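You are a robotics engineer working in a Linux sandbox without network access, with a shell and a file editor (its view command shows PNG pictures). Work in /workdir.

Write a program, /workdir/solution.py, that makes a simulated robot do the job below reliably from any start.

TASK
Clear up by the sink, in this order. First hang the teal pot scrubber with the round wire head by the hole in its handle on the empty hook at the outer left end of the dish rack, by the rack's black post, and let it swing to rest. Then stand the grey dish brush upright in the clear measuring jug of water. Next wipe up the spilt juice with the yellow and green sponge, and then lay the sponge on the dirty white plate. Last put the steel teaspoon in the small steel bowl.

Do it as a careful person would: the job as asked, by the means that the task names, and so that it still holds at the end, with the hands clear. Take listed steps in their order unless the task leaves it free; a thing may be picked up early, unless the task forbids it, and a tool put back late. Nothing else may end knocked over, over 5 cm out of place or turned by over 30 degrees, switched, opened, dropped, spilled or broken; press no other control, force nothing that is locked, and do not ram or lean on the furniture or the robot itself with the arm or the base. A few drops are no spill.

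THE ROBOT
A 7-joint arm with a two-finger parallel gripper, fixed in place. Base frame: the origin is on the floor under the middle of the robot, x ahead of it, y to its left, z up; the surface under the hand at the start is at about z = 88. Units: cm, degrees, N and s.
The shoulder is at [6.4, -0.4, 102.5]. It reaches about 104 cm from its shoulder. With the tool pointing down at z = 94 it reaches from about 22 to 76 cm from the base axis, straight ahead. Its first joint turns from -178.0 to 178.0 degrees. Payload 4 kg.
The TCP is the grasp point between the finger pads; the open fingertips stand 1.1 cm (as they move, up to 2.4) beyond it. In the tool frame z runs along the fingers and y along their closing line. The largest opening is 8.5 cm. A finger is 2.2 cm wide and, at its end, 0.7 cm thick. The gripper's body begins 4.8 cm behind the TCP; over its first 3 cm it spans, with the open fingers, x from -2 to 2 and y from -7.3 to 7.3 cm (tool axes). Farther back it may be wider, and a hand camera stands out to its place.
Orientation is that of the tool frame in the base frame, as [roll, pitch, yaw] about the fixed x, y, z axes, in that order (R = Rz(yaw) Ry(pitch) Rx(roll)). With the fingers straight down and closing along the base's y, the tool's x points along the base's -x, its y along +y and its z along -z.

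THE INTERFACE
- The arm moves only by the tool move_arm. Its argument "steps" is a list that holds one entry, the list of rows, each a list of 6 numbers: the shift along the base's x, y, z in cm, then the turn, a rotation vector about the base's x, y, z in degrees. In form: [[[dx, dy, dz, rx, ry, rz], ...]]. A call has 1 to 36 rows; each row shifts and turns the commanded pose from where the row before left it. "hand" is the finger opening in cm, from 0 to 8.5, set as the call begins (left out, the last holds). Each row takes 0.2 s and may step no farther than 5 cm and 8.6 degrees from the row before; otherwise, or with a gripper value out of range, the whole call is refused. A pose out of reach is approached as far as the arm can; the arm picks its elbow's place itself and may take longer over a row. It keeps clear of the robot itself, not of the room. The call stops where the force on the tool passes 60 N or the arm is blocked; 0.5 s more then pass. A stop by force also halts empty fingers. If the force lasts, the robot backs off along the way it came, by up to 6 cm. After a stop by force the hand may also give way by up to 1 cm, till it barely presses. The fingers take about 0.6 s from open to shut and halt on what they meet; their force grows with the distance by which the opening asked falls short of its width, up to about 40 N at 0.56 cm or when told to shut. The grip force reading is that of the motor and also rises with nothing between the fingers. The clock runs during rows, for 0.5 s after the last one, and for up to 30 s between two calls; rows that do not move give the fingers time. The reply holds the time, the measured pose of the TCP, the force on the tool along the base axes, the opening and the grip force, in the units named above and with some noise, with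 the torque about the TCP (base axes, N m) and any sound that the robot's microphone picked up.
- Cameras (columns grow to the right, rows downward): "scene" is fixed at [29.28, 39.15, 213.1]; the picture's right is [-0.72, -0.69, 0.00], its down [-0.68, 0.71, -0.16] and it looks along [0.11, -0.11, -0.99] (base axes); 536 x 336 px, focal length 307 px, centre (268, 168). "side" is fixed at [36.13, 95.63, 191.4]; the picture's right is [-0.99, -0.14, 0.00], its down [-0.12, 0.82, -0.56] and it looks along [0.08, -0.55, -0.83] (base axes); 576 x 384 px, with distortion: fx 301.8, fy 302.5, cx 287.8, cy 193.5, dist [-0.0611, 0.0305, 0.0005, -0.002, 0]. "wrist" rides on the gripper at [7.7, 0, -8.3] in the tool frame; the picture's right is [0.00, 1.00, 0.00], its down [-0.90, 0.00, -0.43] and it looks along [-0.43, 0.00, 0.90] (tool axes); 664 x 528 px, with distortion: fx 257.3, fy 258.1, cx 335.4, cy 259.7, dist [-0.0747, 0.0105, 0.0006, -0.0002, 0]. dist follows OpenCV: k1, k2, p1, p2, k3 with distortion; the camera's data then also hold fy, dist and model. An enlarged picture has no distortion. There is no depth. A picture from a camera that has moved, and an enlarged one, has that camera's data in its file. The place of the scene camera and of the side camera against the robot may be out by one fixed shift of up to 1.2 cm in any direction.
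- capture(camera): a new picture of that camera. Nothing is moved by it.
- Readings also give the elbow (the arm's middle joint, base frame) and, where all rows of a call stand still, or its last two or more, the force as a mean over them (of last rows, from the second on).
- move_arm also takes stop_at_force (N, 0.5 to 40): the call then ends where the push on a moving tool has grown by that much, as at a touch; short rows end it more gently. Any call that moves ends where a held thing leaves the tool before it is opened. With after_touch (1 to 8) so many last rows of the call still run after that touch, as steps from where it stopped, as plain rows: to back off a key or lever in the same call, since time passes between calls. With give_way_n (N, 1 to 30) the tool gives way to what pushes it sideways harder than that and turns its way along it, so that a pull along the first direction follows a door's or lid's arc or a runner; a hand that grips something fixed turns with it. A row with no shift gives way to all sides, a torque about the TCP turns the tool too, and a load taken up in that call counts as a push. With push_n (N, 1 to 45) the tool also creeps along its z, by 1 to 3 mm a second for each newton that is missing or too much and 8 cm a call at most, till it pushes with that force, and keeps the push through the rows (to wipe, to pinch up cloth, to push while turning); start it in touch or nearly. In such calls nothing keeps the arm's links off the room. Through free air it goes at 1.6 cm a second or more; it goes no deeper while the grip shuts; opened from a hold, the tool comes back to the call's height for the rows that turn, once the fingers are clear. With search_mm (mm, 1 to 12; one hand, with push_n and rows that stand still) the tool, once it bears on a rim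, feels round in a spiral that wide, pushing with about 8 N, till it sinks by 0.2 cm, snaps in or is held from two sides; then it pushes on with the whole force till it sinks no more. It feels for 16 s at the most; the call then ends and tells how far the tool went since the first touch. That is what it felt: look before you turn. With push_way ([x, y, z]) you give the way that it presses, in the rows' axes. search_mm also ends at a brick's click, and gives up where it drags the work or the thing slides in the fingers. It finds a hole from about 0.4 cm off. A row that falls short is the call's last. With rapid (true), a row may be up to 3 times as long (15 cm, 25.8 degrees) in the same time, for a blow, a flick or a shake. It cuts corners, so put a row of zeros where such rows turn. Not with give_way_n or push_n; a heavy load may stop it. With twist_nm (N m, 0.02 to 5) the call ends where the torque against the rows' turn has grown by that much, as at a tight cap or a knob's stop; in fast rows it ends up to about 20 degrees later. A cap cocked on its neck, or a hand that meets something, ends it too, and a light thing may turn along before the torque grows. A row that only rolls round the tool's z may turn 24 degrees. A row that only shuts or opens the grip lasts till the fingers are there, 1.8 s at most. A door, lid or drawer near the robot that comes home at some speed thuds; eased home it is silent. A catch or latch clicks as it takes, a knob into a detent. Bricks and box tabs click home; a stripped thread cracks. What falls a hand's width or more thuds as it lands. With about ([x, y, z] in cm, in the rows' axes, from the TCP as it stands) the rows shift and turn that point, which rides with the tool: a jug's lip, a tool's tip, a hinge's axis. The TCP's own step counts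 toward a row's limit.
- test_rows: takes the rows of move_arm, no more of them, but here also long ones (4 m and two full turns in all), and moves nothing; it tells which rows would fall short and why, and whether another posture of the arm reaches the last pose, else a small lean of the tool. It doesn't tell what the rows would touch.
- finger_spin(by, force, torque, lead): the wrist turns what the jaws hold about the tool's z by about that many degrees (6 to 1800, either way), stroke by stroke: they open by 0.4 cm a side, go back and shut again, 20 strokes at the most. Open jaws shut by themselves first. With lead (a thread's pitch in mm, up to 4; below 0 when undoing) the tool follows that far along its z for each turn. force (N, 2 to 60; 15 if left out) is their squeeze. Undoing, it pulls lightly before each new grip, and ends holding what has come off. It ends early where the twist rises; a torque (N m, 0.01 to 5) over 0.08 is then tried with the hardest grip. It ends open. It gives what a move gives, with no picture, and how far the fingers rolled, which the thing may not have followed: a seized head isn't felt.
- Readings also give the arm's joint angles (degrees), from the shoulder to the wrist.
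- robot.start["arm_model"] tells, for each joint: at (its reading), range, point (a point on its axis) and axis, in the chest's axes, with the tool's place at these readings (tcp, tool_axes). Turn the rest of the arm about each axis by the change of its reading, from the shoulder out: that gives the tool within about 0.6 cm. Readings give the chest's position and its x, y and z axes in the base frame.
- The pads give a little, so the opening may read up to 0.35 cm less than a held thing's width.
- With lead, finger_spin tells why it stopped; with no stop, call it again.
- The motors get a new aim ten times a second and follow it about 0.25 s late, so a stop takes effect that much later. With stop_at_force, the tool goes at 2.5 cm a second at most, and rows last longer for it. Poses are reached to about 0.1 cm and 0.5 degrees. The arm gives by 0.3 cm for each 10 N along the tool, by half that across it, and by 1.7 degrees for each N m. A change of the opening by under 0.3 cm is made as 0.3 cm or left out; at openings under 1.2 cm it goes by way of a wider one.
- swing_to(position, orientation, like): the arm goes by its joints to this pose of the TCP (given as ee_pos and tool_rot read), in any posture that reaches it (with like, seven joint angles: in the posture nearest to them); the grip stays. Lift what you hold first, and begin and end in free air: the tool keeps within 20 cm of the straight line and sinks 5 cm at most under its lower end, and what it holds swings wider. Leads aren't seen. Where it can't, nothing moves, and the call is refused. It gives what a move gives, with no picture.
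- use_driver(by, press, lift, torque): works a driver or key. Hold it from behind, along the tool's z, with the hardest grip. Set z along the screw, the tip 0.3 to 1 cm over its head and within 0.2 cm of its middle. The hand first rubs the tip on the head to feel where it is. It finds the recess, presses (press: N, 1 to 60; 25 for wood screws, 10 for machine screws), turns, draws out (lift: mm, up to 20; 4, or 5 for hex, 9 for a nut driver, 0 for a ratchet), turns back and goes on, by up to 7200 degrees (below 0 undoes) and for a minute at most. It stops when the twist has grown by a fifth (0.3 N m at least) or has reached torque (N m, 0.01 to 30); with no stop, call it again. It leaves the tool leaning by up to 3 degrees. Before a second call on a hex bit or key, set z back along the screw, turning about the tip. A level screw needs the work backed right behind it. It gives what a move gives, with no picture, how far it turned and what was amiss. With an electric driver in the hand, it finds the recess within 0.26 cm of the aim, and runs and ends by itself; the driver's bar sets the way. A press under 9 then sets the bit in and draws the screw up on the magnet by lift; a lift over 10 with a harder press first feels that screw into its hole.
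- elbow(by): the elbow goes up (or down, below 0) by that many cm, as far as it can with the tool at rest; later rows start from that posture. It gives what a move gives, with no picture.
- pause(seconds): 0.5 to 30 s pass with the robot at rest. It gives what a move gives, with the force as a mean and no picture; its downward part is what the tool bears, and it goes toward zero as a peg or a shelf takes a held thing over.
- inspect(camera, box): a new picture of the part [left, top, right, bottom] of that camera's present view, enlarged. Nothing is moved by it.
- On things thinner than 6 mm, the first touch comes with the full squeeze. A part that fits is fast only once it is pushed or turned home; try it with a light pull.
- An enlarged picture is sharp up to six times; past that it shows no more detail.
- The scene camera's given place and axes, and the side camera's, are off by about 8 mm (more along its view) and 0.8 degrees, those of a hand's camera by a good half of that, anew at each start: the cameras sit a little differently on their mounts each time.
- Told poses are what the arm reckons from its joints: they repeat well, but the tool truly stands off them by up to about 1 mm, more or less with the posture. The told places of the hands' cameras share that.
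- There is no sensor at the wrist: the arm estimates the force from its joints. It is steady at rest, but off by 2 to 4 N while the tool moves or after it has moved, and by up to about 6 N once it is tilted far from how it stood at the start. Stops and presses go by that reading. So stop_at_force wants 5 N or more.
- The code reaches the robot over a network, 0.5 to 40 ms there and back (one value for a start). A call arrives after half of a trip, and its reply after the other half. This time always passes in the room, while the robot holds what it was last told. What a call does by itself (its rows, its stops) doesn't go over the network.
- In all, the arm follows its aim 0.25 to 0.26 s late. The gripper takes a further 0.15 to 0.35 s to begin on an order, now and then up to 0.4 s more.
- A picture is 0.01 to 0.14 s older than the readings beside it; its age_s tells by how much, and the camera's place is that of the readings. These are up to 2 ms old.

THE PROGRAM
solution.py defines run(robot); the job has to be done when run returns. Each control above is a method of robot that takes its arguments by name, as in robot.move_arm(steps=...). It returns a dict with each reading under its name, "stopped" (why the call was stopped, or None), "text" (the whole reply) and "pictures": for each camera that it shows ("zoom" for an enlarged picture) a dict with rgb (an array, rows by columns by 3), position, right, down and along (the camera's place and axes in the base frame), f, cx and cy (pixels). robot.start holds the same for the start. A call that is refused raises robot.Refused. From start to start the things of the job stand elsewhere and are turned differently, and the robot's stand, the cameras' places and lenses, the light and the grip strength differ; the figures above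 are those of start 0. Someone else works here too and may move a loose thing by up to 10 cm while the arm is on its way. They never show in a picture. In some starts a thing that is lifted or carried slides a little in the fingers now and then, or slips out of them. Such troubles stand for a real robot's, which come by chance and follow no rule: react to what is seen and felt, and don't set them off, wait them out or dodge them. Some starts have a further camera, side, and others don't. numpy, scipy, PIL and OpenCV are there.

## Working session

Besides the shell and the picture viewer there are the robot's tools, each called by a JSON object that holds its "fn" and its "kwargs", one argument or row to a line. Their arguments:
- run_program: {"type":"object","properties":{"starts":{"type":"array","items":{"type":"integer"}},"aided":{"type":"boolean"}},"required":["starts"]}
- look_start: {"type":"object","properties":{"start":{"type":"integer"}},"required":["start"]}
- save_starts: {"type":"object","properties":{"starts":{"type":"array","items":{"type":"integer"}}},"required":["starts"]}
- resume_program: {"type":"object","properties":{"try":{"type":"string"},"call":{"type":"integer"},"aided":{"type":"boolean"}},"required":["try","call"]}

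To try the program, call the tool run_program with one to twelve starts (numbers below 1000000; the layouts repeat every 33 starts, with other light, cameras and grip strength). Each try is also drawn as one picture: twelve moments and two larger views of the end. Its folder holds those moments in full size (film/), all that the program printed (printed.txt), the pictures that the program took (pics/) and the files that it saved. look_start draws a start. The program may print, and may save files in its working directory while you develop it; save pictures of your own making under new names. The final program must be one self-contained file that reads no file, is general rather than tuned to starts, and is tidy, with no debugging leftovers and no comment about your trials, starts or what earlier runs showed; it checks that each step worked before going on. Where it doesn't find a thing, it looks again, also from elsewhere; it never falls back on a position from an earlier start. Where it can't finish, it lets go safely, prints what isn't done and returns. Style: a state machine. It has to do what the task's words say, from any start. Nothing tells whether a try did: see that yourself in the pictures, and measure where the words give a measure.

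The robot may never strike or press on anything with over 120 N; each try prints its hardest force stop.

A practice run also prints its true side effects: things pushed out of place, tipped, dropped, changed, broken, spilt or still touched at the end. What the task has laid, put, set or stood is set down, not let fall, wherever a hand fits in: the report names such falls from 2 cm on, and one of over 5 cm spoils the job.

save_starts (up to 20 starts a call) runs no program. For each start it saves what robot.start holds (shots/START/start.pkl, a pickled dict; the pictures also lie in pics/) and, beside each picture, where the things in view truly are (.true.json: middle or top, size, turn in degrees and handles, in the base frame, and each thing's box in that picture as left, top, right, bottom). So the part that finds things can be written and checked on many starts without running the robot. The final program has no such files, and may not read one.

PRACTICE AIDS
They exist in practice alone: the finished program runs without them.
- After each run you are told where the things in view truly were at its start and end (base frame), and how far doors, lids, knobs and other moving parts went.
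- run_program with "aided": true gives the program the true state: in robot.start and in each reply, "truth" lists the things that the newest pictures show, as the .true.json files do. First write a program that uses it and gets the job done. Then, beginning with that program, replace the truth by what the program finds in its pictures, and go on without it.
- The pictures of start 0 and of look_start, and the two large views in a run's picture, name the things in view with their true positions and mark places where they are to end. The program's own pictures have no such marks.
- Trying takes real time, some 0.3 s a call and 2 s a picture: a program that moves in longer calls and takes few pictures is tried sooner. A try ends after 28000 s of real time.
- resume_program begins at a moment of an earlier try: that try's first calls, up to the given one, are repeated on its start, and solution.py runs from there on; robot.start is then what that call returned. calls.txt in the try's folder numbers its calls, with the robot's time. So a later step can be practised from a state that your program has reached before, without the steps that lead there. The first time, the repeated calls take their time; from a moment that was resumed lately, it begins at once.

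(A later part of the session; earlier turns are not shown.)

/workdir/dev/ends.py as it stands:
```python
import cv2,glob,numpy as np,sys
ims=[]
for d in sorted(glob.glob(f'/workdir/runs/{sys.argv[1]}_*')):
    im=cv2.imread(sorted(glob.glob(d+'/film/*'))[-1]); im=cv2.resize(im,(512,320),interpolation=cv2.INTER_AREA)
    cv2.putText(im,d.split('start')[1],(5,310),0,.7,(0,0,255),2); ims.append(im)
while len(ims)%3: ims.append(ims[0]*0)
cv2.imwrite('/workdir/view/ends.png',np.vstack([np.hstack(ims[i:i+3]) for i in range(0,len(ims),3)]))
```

View /workdir/view/ends.png

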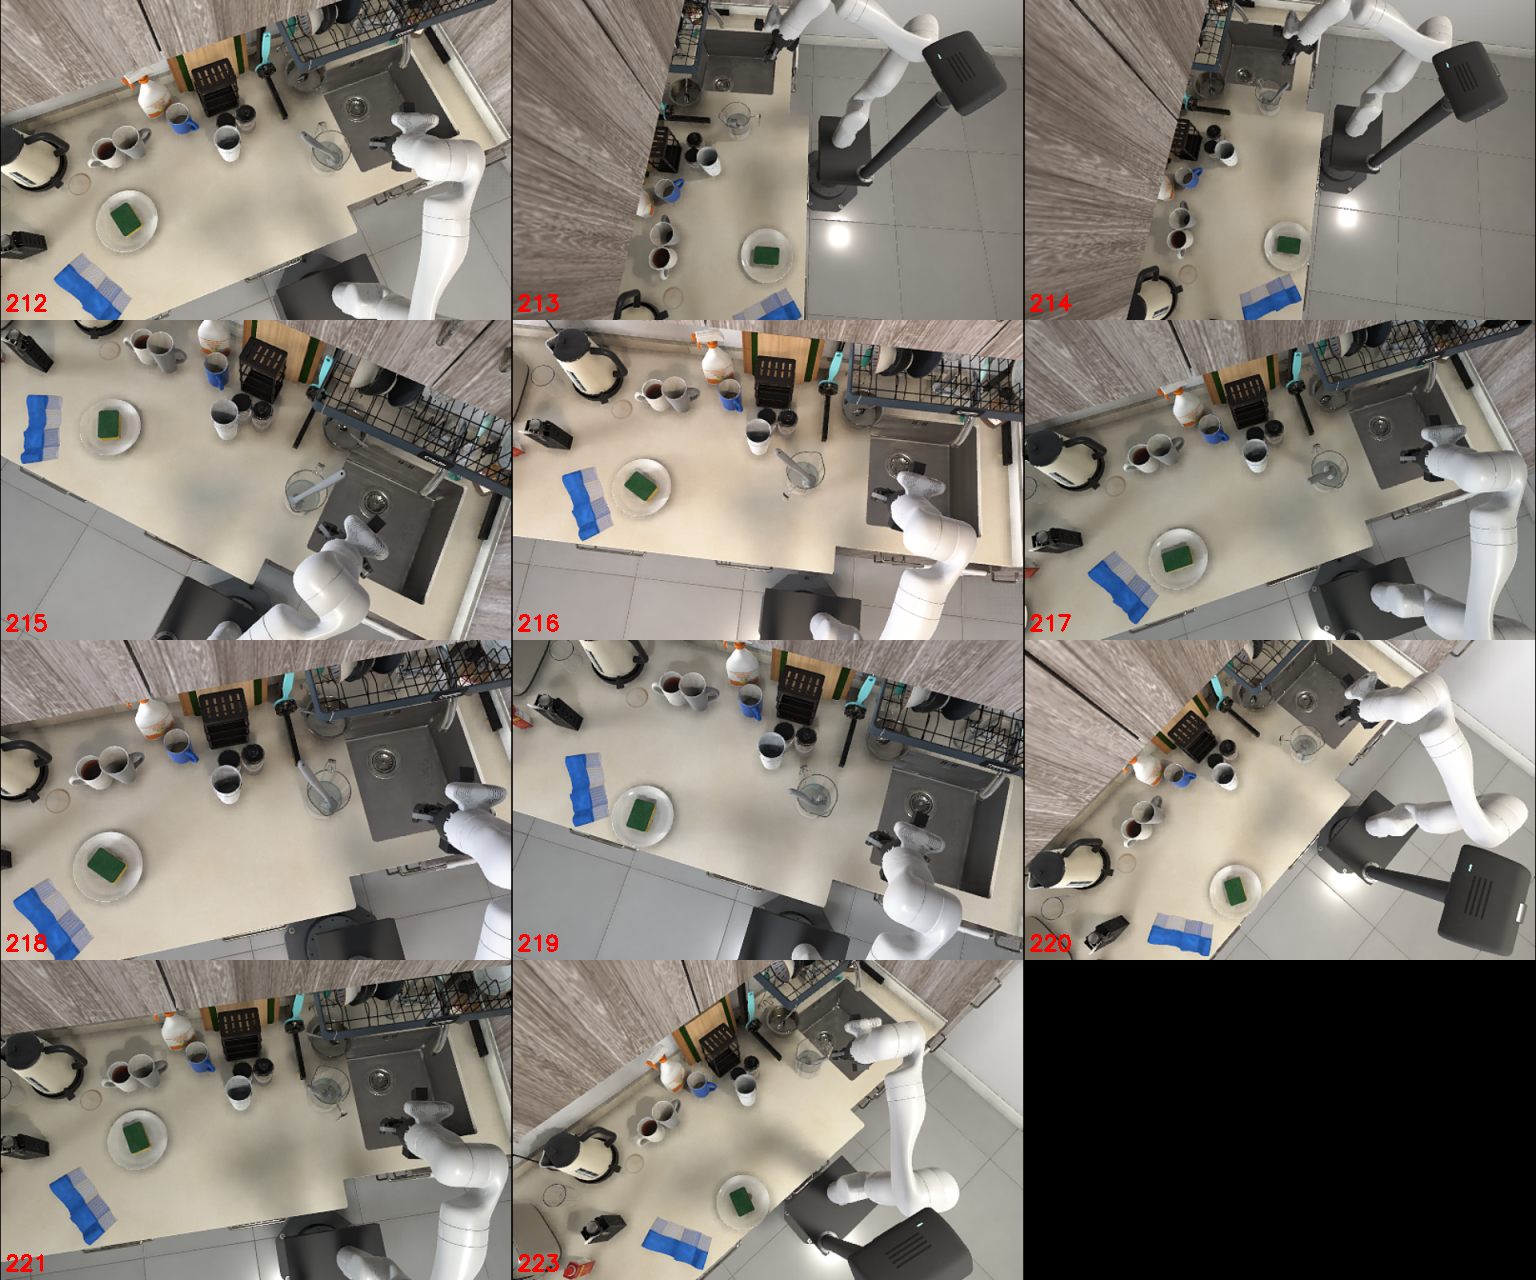

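{"fn": "run_program", "kwargs": {
  "starts": [224,225,226,227,228,229,230,231,232,234]
}}

```text
start 224: the program ran to its end; ended at 344 s after 211 calls; force stops 0; side effects: none; picture: runs/065_start224/film.png
truly, at the start (base frame, cm): pot scrubber middle [22.9, -31.5, 89.4], turned -90.0 degrees; can opener hook top [13.0, -81.0, 116.7], turned 180.0 degrees; dish brush middle [68.7, -61.5, 90.0], turned -177.0 degrees; sponge middle [48.9, -57.3, 89.6]; lunch plate middle [69.1, -31.8, 89.0], turned 147.0 degrees; teaspoon middle [42.1, -23.1, 88.7], turned 15.0 degrees; steel bowl middle [0.0, -76.6, 90.7], turned -180.0 degrees; measuring jug middle [17.9, -50.8, 95.2], turned -174.0 degrees
truly, at the end (base frame, cm): pot scrubber middle [13.0, -80.7, 105.3], turned -2.0 degrees; can opener hook top [13.0, -81.0, 116.7], turned 180.0 degrees; dish brush middle [18.9, -47.6, 99.1], turned -83.0 degrees; sponge middle [69.1, -32.0, 90.2]; lunch plate middle [69.1, -31.8, 89.0], turned 147.0 degrees; teaspoon middle [-3.3, -77.7, 92.0], turned 20.0 degrees; steel bowl middle [0.0, -76.6, 90.7], turned -180.0 degrees; patterned bowl middle [-0.9, -74.6, 127.3], turned 4.0 degrees; rice bowl middle [3.2, -74.6, 128.1], turned -156.0 degrees; marbled dish middle [-6.8, -75.3, 128.6], turned 6.0 degrees; ribbed glass middle [-15.0, -79.4, 130.3], turned -180.0 degrees; measuring jug middle [17.9, -50.8, 95.2], turned -174.0 degrees
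truly, parts that move: cutlery drawer slides from 0 (shut) to 420 (open) mm: 0 at the start, 0 to 0 on the way, 0 at the end; utensil drawer slides from 0 (shut) to 420 (open) mm: 0 at the start, 0 to 0 on the way, 0 at the end; spray bottle trigger turns from 0 (shut) to 20 (open) degrees: -0 at the start, -0 to -0 on the way, -0 at the end; kettle switch turns from 0 (shut) to 14 (open) degrees: 0 at the start, 0 to 0 on the way, 0 at the end; tea drawer slides from 0 (shut) to 420 (open) mm: 0 at the start, 0 to 0 on the way, 0 at the end; kettle lid turns from 0 (shut) to 82 (open) degrees: -0 at the start, -0 to -0 on the way, -0 at the end; tap spout turns from 0 (shut) to 35 (open) degrees: 0 at the start, 0 to 0 on the way, 0 at the end; tap lever turns from 0 (shut) to 48 (open) degrees: 0 at the start, 0 to 0 on the way, 0 at the end

start 225: the program ran to its end; ended at 300 s after 184 calls; force stops 0; side effects: none; picture: runs/065_start225/film.png
truly, at the start (base frame, cm): pot scrubber middle [36.5, 12.9, 89.4], turned 0.0 degrees; can opener hook top [86.0, 3.0, 116.7], turned -90.0 degrees; dish brush middle [62.5, 42.2, 90.0], turned 1.0 degrees; sponge middle [57.9, 57.2, 89.6]; lunch plate middle [34.8, 52.9, 89.0], turned 86.0 degrees; teaspoon middle [29.8, 38.9, 88.7], turned 180.0 degrees; steel bowl middle [81.6, -10.0, 90.7], turned -90.0 degrees
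truly, at the end (base frame, cm): pot scrubber middle [85.7, 3.0, 105.3], turned 92.0 degrees; can opener hook top [86.0, 3.0, 116.7], turned -90.0 degrees; dish brush middle [56.5, 9.8, 99.8], turned -87.0 degrees; sponge middle [35.0, 53.3, 90.2]; lunch plate middle [34.8, 52.9, 89.0], turned 86.0 degrees; teaspoon middle [80.5, -12.8, 91.9], turned 63.0 degrees; steel bowl middle [81.5, -10.0, 90.7], turned -90.0 degrees; patterned bowl middle [79.6, -10.9, 127.3], turned 94.0 degrees; rice bowl middle [79.6, -6.8, 128.1], turned -66.0 degrees; measuring jug middle [55.9, 8.7, 95.2], turned 92.0 degrees; marbled dish middle [80.3, -16.8, 128.6], turned 96.0 degrees; ribbed glass middle [84.4, -25.0, 130.3], turned -90.0 degrees
truly, parts that move: tap spout turns from 0 (shut) to 35 (open) degrees: 0 at the start, 0 to 0 on the way, 0 at the end; cutlery drawer slides from 0 (shut) to 420 (open) mm: 0 at the start, 0 to 0 on the way, 0 at the end; utensil drawer slides from 0 (shut) to 420 (open) mm: 0 at the start, 0 to 0 on the way, 0 at the end; spray bottle trigger turns from 0 (shut) to 20 (open) degrees: -0 at the start, -0 to -0 on the way, -0 at the end; tea drawer slides from 0 (shut) to 420 (open) mm: 0 at the start, 0 to 0 on the way, 0 at the end; kettle switch turns from 0 (shut) to 14 (open) degrees: 0 at the start, 0 to 0 on the way, 0 at the end; tap lever turns from 0 (shut) to 48 (open) degrees: 0 at the start, 0 to 0 on the way, 0 at the end
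pick: the pot scrubber is no longer where it was

start 226: the program ran to its end; ended at 313 s after 194 calls; force stops 0; side effects: none; picture: runs/065_start226/film.png
truly, at the start (base frame, cm): pot scrubber middle [42.1, -16.7, 89.4], turned -45.0 degrees; can opener hook top [70.0, -58.7, 116.7], turned -135.0 degrees; dish brush middle [81.1, -14.3, 90.0], turned -44.0 degrees; jug top [48.9, -35.1, 88.4], turned -164.0 degrees; sponge middle [68.2, -15.1, 89.6]; lunch plate middle [72.6, 13.9, 89.0], turned 44.0 degrees; teaspoon middle [45.7, 3.1, 88.7], turned -136.0 degrees; steel bowl middle [57.7, -64.7, 90.7], turned -135.0 degrees
truly, at the end (base frame, cm): pot scrubber middle [69.8, -58.4, 105.3], turned 38.0 degrees; can opener hook top [70.0, -58.7, 116.7], turned -135.0 degrees; dish brush middle [48.2, -32.4, 99.3], turned -76.0 degrees; sponge middle [72.6, 14.3, 90.2]; lunch plate middle [72.6, 13.9, 89.0], turned 44.0 degrees; teaspoon middle [60.3, -63.4, 91.4], turned -154.0 degrees; steel bowl middle [58.2, -64.6, 90.7], turned -130.0 degrees
truly, parts that move: tap spout turns from 0 (shut) to 35 (open) degrees: 0 at the start, 0 to 0 on the way, 0 at the end; cutlery drawer slides from 0 (shut) to 420 (open) mm: 0 at the start, 0 to 0 on the way, 0 at the end; utensil drawer slides from 0 (shut) to 420 (open) mm: 0 at the start, 0 to 0 on the way, 0 at the end; spray bottle trigger turns from 0 (shut) to 20 (open) degrees: -0 at the start, -0 to -0 on the way, -0 at the end; tea drawer slides from 0 (shut) to 420 (open) mm: 0 at the start, 0 to 0 on the way, 0 at the end
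pick: the dish brush slipped out of the fingers
pick: the teaspoon is no longer where it was

start 227: the program ran to its end; ended at 304 s after 192 calls; force stops 0; side effects: none; picture: runs/065_start227/film.png
truly, at the start (base frame, cm): pot scrubber middle [31.5, -7.1, 89.4], turned 0.0 degrees; can opener hook top [81.0, -17.0, 116.7], turned -90.0 degrees; dish brush middle [57.5, 40.5, 90.0], turned 66.0 degrees; sponge middle [50.0, 14.5, 89.6]; lunch plate middle [30.5, 33.7, 89.0], turned 98.0 degrees; teaspoon middle [21.9, 1.1, 88.7], turned 110.0 degrees; steel bowl middle [76.5, -30.0, 90.7], turned -90.0 degrees; plastic beaker middle [59.5, 4.6, 97.7], turned -90.0 degrees; plastic beaker middle [59.5, 4.6, 94.3], turned -90.0 degrees
truly, at the end (base frame, cm): pot scrubber middle [80.8, -17.1, 105.3], turned 90.0 degrees; can opener hook top [81.0, -17.0, 116.7], turned -90.0 degrees; dish brush middle [54.6, -17.8, 99.1], turned -14.0 degrees; sponge middle [30.6, 34.3, 90.2]; lunch plate middle [30.5, 33.7, 89.0], turned 98.0 degrees; teaspoon middle [75.5, -32.9, 91.9], turned 102.0 degrees; steel bowl middle [76.5, -30.0, 90.7], turned -90.0 degrees; rice bowl middle [74.6, -26.9, 128.1], turned -66.0 degrees; patterned bowl middle [74.6, -30.9, 127.3], turned 94.0 degrees; marbled dish middle [75.3, -36.8, 128.6], turned 96.0 degrees; measuring jug middle [57.2, -19.8, 95.2], turned -105.0 degrees
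truly, parts that move: tap spout turns from 0 (shut) to 35 (open) degrees: 0 at the start, 0 to 0 on the way, 0 at the end; cutlery drawer slides from 0 (shut) to 420 (open) mm: 0 at the start, 0 to 0 on the way, 0 at the end; utensil drawer slides from 0 (shut) to 420 (open) mm: 0 at the start, 0 to 0 on the way, 0 at the end; spray bottle trigger turns from 0 (shut) to 20 (open) degrees: -0 at the start, -0 to -0 on the way, -0 at the end; tea drawer slides from 0 (shut) to 420 (open) mm: 0 at the start, 0 to 0 on the way, 0 at the end; kettle switch turns from 0 (shut) to 14 (open) degrees: 0 at the start, 0 to 0 on the way, 0 at the end
pick: the pot scrubber is no longer where it was

start 228: the program ran to its end; ended at 299 s after 181 calls; force stops 0; side effects: none; picture: runs/065_start228/film.png
truly, at the start (base frame, cm): pot scrubber middle [36.5, 7.9, 89.4], turned 0.0 degrees; can opener hook top [86.0, -2.0, 116.7], turned -90.0 degrees; dish brush middle [62.5, 37.2, 90.0], turned 1.0 degrees; sponge middle [55.0, 29.5, 89.6]; lunch plate middle [46.0, 53.0, 89.0], turned -82.0 degrees; teaspoon middle [25.4, 31.9, 88.7], turned -90.0 degrees; steel bowl middle [81.5, -15.0, 90.7], turned -90.0 degrees; plastic beaker middle [64.5, 19.6, 97.7], turned -90.0 degrees; plastic beaker middle [64.5, 19.6, 94.3], turned -90.0 degrees
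truly, at the end (base frame, cm): pot scrubber middle [85.7, -2.0, 105.3], turned 79.0 degrees; can opener hook top [86.0, -2.0, 116.7], turned -90.0 degrees; dish brush middle [56.7, -7.2, 99.1], turned -47.0 degrees; sponge middle [46.0, 53.1, 90.2]; lunch plate middle [46.0, 53.0, 89.0], turned -82.0 degrees; teaspoon middle [81.7, -18.7, 92.0], turned 94.0 degrees; steel bowl middle [81.4, -15.5, 90.7], turned -91.0 degrees; measuring jug middle [57.3, -9.3, 95.2], turned 175.0 degrees; rice bowl middle [79.6, -11.9, 128.1], turned -66.0 degrees; patterned bowl middle [79.6, -15.9, 127.3], turned 94.0 degrees; marbled dish middle [80.3, -21.8, 128.6], turned 96.0 degrees
truly, parts that move: cutlery drawer slides from 0 (shut) to 420 (open) mm: 0 at the start, 0 to 0 on the way, 0 at the end; utensil drawer slides from 0 (shut) to 420 (open) mm: 0 at the start, 0 to 0 on the way, 0 at the end; spray bottle trigger turns from 0 (shut) to 20 (open) degrees: -0 at the start, -0 to -0 on the way, -0 at the end; tea drawer slides from 0 (shut) to 420 (open) mm: 0 at the start, 0 to 0 on the way, 0 at the end; tap spout turns from 0 (shut) to 35 (open) degrees: 0 at the start, 0 to 0 on the way, 0 at the end; kettle switch turns from 0 (shut) to 14 (open) degrees: 0 at the start, 0 to 0 on the way, 0 at the end; tap lever turns from 0 (shut) to 48 (open) degrees: 0 at the start, 0 to 0 on the way, 0 at the end

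start 229: the program ran to its end; ended at 303 s after 178 calls; force stops 0; side effects: none; picture: runs/065_start229/film.png
truly, at the start (base frame, cm): pot scrubber middle [41.5, 17.9, 89.4], turned 0.0 degrees; can opener hook top [91.0, 8.0, 116.7], turned -90.0 degrees; dish brush middle [67.5, 47.2, 90.0], turned 1.0 degrees; sponge middle [65.2, 63.7, 89.6]; lunch plate middle [41.0, 59.3, 89.0], turned 162.0 degrees; teaspoon middle [32.1, 25.5, 88.7], turned 87.0 degrees; steel bowl middle [86.6, -5.0, 90.7], turned -90.0 degrees; measuring jug middle [68.2, 4.2, 95.2], turned -67.0 degrees
truly, at the end (base frame, cm): pot scrubber middle [90.7, 8.1, 105.3], turned 85.0 degrees; can opener hook top [91.0, 8.0, 116.7], turned -90.0 degrees; dish brush middle [69.7, 4.2, 99.8], turned 153.0 degrees; sponge middle [40.8, 59.5, 90.2]; lunch plate middle [41.0, 59.3, 89.0], turned 162.0 degrees; teaspoon middle [85.6, -3.0, 91.2], turned -113.0 degrees; steel bowl middle [85.4, -4.7, 90.7], turned -90.0 degrees; patterned bowl middle [84.6, -5.9, 127.3], turned 94.0 degrees; measuring jug middle [68.2, 4.2, 95.2], turned -67.0 degrees; rice bowl middle [84.6, -1.8, 128.1], turned -66.0 degrees; marbled dish middle [85.3, -11.8, 128.6], turned 96.0 degrees
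truly, parts that move: tap spout turns from 0 (shut) to 35 (open) degrees: 0 at the start, 0 to 0 on the way, 0 at the end; cutlery drawer slides from 0 (shut) to 420 (open) mm: 0 at the start, 0 to 0 on the way, 0 at the end; utensil drawer slides from 0 (shut) to 420 (open) mm: 0 at the start, 0 to 0 on the way, 0 at the end; spray bottle trigger turns from 0 (shut) to 20 (open) degrees: -0 at the start, -0 to -0 on the way, -0 at the end; tea drawer slides from 0 (shut) to 420 (open) mm: 0 at the start, 0 to 0 on the way, 0 at the end; kettle switch turns from 0 (shut) to 14 (open) degrees: 0 at the start, 0 to 0 on the way, 0 at the end

start 230: the program ran to its end; ended at 310 s after 209 calls; force stops 0; side effects: none; picture: runs/065_start230/film.png
truly, at the start (base frame, cm): pot scrubber middle [41.5, 17.9, 89.4], turned 0.0 degrees; can opener hook top [91.0, 8.0, 116.7], turned -90.0 degrees; dish brush middle [67.5, 47.2, 90.0], turned 1.0 degrees; sponge middle [67.9, 57.7, 89.6]; lunch plate middle [42.0, 57.0, 89.0], turned -90.0 degrees; teaspoon middle [32.3, 35.1, 88.7], turned 75.0 degrees; steel bowl middle [86.5, -5.0, 90.7], turned -90.0 degrees; measuring jug middle [57.7, 15.0, 95.2], turned -167.0 degrees
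truly, at the end (base frame, cm): pot scrubber middle [90.7, 7.9, 105.3], turned 93.0 degrees; can opener hook top [91.0, 8.0, 116.7], turned -90.0 degrees; dish brush middle [59.7, 17.8, 99.8], turned -95.0 degrees; sponge middle [42.2, 57.3, 90.2]; lunch plate middle [42.0, 57.0, 89.0], turned -90.0 degrees; teaspoon middle [87.6, -8.5, 92.1], turned 102.0 degrees; steel bowl middle [86.5, -5.0, 90.7], turned -90.0 degrees; patterned bowl middle [84.6, -5.9, 127.3], turned 94.0 degrees; rice bowl middle [84.6, -1.9, 128.1], turned -66.0 degrees; measuring jug middle [57.7, 15.0, 95.2], turned -167.0 degrees; marbled dish middle [85.3, -11.8, 128.6], turned 96.0 degrees
truly, parts that move: tap spout turns from 0 (shut) to 35 (open) degrees: 0 at the start, 0 to 0 on the way, 0 at the end; cutlery drawer slides from 0 (shut) to 420 (open) mm: 0 at the start, 0 to 0 on the way, 0 at the end; utensil drawer slides from 0 (shut) to 420 (open) mm: 0 at the start, 0 to 0 on the way, 0 at the end; spray bottle trigger turns from 0 (shut) to 20 (open) degrees: -0 at the start, -0 to -0 on the way, -0 at the end; tea drawer slides from 0 (shut) to 420 (open) mm: 0 at the start, 0 to 0 on the way, 0 at the end; kettle switch turns from 0 (shut) to 14 (open) degrees: 0 at the start, 0 to 0 on the way, 0 at the end; tap lever turns from 0 (shut) to 48 (open) degrees: 0 at the start, 0 to 0 on the way, 0 at the end

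start 231: the program ran to its end; ended at 263 s after 164 calls; force stops 0; side effects: none; picture: runs/065_start231/film.png
truly, at the start (base frame, cm): pot scrubber middle [36.5, 17.9, 89.4], turned 0.0 degrees; can opener hook top [86.0, 8.0, 116.7], turned -90.0 degrees; dish brush middle [62.5, 47.2, 90.0], turned 1.0 degrees; sponge middle [55.0, 39.5, 89.6]; lunch plate middle [35.2, 64.2, 89.0], turned -67.0 degrees; teaspoon middle [28.4, 32.8, 88.7], turned -78.0 degrees; steel bowl middle [81.5, -5.0, 90.7], turned -90.0 degrees
truly, at the end (base frame, cm): pot scrubber middle [85.8, 8.0, 105.3], turned 89.0 degrees; can opener hook top [86.0, 8.0, 116.7], turned -90.0 degrees; dish brush middle [56.1, 4.0, 99.5], turned -37.0 degrees; sponge middle [35.2, 64.5, 90.2]; lunch plate middle [35.2, 64.2, 89.0], turned -67.0 degrees; teaspoon middle [82.3, -0.5, 92.0], turned -114.0 degrees; steel bowl middle [81.5, -3.9, 90.7], turned -87.0 degrees; measuring jug middle [56.9, 1.7, 95.2], turned -157.0 degrees; patterned bowl middle [79.6, -5.9, 127.3], turned 94.0 degrees; rice bowl middle [79.6, -1.9, 128.1], turned -66.0 degrees; marbled dish middle [80.3, -11.8, 128.6], turned 96.0 degrees; ribbed glass middle [84.4, -20.0, 130.3], turned -90.0 degrees; tap spout middle [79.2, -29.5, 114.0], turned to 0.0 degrees (shut 0.0, open 35.0)
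truly, parts that move: tap spout turns from 0 (shut) to 35 (open) degrees: 0 at the start, 0 to 0 on the way, 0 at the end; cutlery drawer slides from 0 (shut) to 420 (open) mm: 0 at the start, 0 to 0 on the way, 0 at the end; utensil drawer slides from 0 (shut) to 420 (open) mm: 0 at the start, 0 to 0 on the way, 0 at the end; tea drawer slides from 0 (shut) to 420 (open) mm: 0 at the start, 0 to 0 on the way, 0 at the end

start 232: the program ran to its end; ended at 344 s after 220 calls; force stops 0; side effects: none; picture: runs/065_start232/film.png
truly, at the start (base frame, cm): pot scrubber middle [36.5, 17.9, 89.4], turned 0.0 degrees; can opener hook top [86.0, 8.0, 116.7], turned -90.0 degrees; dish brush middle [65.8, 51.4, 90.0], turned 89.0 degrees; sponge middle [54.3, 47.6, 89.6]; lunch plate middle [34.1, 60.3, 89.0], turned 87.0 degrees; teaspoon middle [27.3, 31.0, 88.7], turned 79.0 degrees; steel bowl middle [81.5, -5.0, 90.7], turned -90.0 degrees
truly, at the end (base frame, cm): pot scrubber middle [85.7, 8.0, 105.3], turned 92.0 degrees; can opener hook top [86.0, 8.0, 116.7], turned -90.0 degrees; dish brush middle [52.0, -1.9, 99.1], turned -25.0 degrees; sponge middle [34.2, 60.2, 90.2]; lunch plate middle [34.1, 60.3, 89.0], turned 87.0 degrees; teaspoon middle [82.1, -9.0, 92.1], turned 124.0 degrees; steel bowl middle [81.5, -5.0, 90.7], turned -90.0 degrees; measuring jug middle [55.3, -1.2, 95.2], turned 78.0 degrees; patterned bowl middle [79.6, -5.9, 127.3], turned 94.0 degrees; rice bowl middle [79.6, -1.9, 128.1], turned -66.0 degrees; marbled dish middle [80.3, -11.8, 128.6], turned 96.0 degrees; ribbed glass middle [84.4, -20.0, 130.3], turned -90.0 degrees; tap spout middle [79.2, -29.5, 114.0], turned to 0.0 degrees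 (shut 0.0, open 35.0)
truly, parts that move: tap spout turns from 0 (shut) to 35 (open) degrees: 0 at the start, 0 to 0 on the way, 0 at the end; cutlery drawer slides from 0 (shut) to 420 (open) mm: 0 at the start, 0 to 0 on the way, 0 at the end; utensil drawer slides from 0 (shut) to 420 (open) mm: 0 at the start, 0 to 0 on the way, 0 at the end; spray bottle trigger turns from 0 (shut) to 20 (open) degrees: -0 at the start, -0 to -0 on the way, -0 at the end; kettle switch turns from 0 (shut) to 14 (open) degrees: 0 at the start, 0 to 0 on the way, 0 at the end; tea drawer slides from 0 (shut) to 420 (open) mm: 0 at the start, 0 to 0 on the way, 0 at the end; kettle lid turns from 0 (shut) to 82 (open) degrees: -0 at the start, -0 to -0 on the way, -0 at the end; tap lever turns from 0 (shut) to 48 (open) degrees: 0 at the start, 0 to 0 on the way, 0 at the end

start 234: the program ran to its end; ended at 310 s after 189 calls; force stops 0; side effects: none; picture: runs/065_start234/film.png
truly, at the start (base frame, cm): pot scrubber middle [36.5, 12.9, 89.4], turned 0.0 degrees; can opener hook top [86.0, 3.0, 116.7], turned -90.0 degrees; dish brush middle [62.5, 42.2, 90.0], turned 1.0 degrees; sponge middle [60.4, 52.5, 89.6]; lunch plate middle [36.0, 57.5, 89.0], turned 10.0 degrees; teaspoon middle [29.2, 32.6, 88.7], turned 53.0 degrees; steel bowl middle [81.5, -10.0, 90.7], turned -90.0 degrees
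truly, at the end (base frame, cm): pot scrubber middle [85.7, 3.1, 105.3], turned 87.0 degrees; can opener hook top [86.0, 3.0, 116.7], turned -90.0 degrees; dish brush middle [58.1, -2.0, 99.3], turned -40.0 degrees; sponge middle [35.9, 57.5, 90.2]; lunch plate middle [36.0, 57.5, 89.0], turned 10.0 degrees; teaspoon middle [82.4, -13.2, 92.0], turned 106.0 degrees; steel bowl middle [81.5, -10.0, 90.7], turned -90.0 degrees; measuring jug middle [59.9, -2.6, 95.2], turned 96.0 degrees; rice bowl middle [79.6, -6.9, 128.1], turned -66.0 degrees; patterned bowl middle [79.6, -10.9, 127.3], turned 94.0 degrees; marbled dish middle [80.3, -16.8, 128.6], turned 96.0 degrees; ribbed glass middle [84.4, -25.0, 130.3], turned -90.0 degrees
truly, parts that move: cutlery drawer slides from 0 (shut) to 420 (open) mm: 0 at the start, 0 to 0 on the way, 0 at the end; utensil drawer slides from 0 (shut) to 420 (open) mm: 0 at the start, 0 to 0 on the way, 0 at the end; spray bottle trigger turns from 0 (shut) to 20 (open) degrees: -0 at the start, -0 to -0 on the way, -0 at the end; tap spout turns from 0 (shut) to 35 (open) degrees: 0 at the start, 0 to 0 on the way, 0 at the end; tea drawer slides from 0 (shut) to 420 (open) mm: 0 at the start, 0 to 0 on the way, 0 at the end; kettle switch turns from 0 (shut) to 14 (open) degrees: 0 at the start, 0 to 0 on the way, 0 at the end; tap lever turns from 0 (shut) to 48 (open) degrees: 0 at the start, 0 to 0 on the way, 0 at the end
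pick: the dish brush is no longer where it was
```

```bash
cd /workdir; python dev/ends.py 065; cmp solution.py dev/final_v5.py && echo same; for r in 063 064 065; do for d in runs/${r}_*; do cmp -s $d/solution.py solution.py || echo differs $d; done; done; grep -c "" solution.py; grep -nE "open\(|REPORT|truth|pickle|start[0-9]|trial|debug|TODO" solution.py; grep -n "#" solution.py | cut -c1-130; cat runs/06[345]_*/printed.txt | sort | uniq -c
```

```text
same
1952
27:# ---------------------------------------------------------------- geometry
120:# ---------------------------------------------------------------- the arm and its surroundings
519:# ---------------------------------------------------------------- the things and the ways to handle them
526:    width: float             # where it is gripped
527:    widths: tuple            # finger openings at which it is held
528:    spots: tuple             # places along x to grip it, the best first
529:    tilts: tuple             # of the fingers toward the working end, the best first
530:    leans: tuple             # of the fingers to the side
531:    sides: tuple             # where the hand's camera is: 0 over the working end, 180 over the other
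532:    other_spots: tuple = ()  # places that do for shifting it
533:    floor: float = 0.2       # the fingertips' gap to the counter
534:    squeeze: float = 0.0     # the opening asked for when gripping
764:# ---------------------------------------------------------------- pictures
831:    flat: bool = True       # its outlines tell little when they are seen edge-on
833:    crowded: float = 0.0    # the share of its score that it keeps where the counter round it is not bare
1030:# ---------------------------------------------------------------- how the things look
1130:# ---------------------------------------------------------------- seeing
1244:    # ------------------------------------------------------------ things on the counter
1344:    # ------------------------------------------------------------ things off the counter
1409:# ---------------------------------------------------------------- the job
1476:    # ------------------------------------------------------------ finding things
1582:    # ------------------------------------------------------------ planning
1634:    # ------------------------------------------------------------ handling
1866:    # ------------------------------------------------------------ checking, and what follows trouble
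      1 pick: the dish brush is no longer where it was
      2 pick: the dish brush slipped out of the fingers
      4 pick: the pot scrubber is no longer where it was
      1 pick: the pot scrubber slipped out of the fingers
      2 pick: the teaspoon is no longer where it was
      2 stand: the dish brush has slid in the fingers
```

View /workdir/view/ends.png

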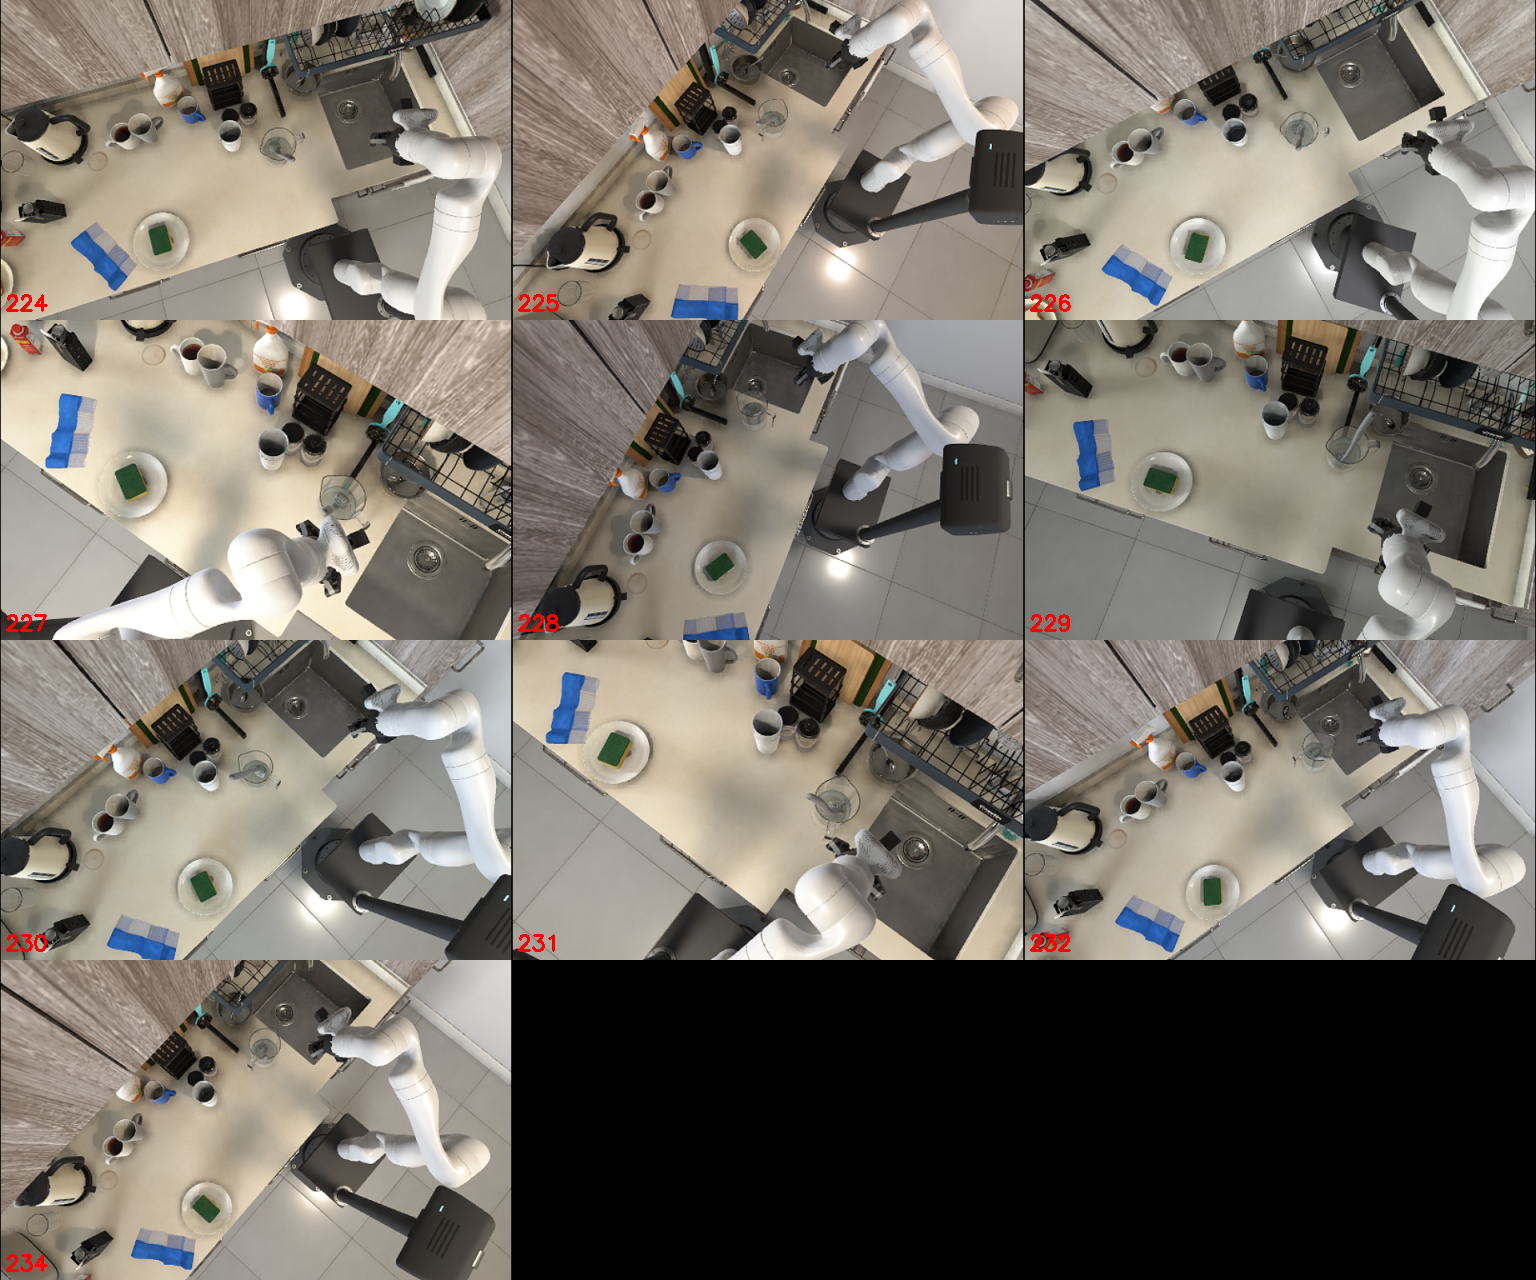

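```bash
cd /workdir; python - <<'EOF'
import os
runs=[(int(d[:3]),int(d.split('start')[1])) for d in os.listdir('runs') if 'start' in d]
last={s for r,s in runs if r>=63}; before={s for r,s in runs if r<63}
print(len(last),'tried before:',sorted(last&before),'layouts:',len({s%33 for s in last}))
EOF
python -c "import solution; print(solution.run)"
```

```text
33 tried before: [] layouts: 33
<function run at 0x7f346117b7e0>
```

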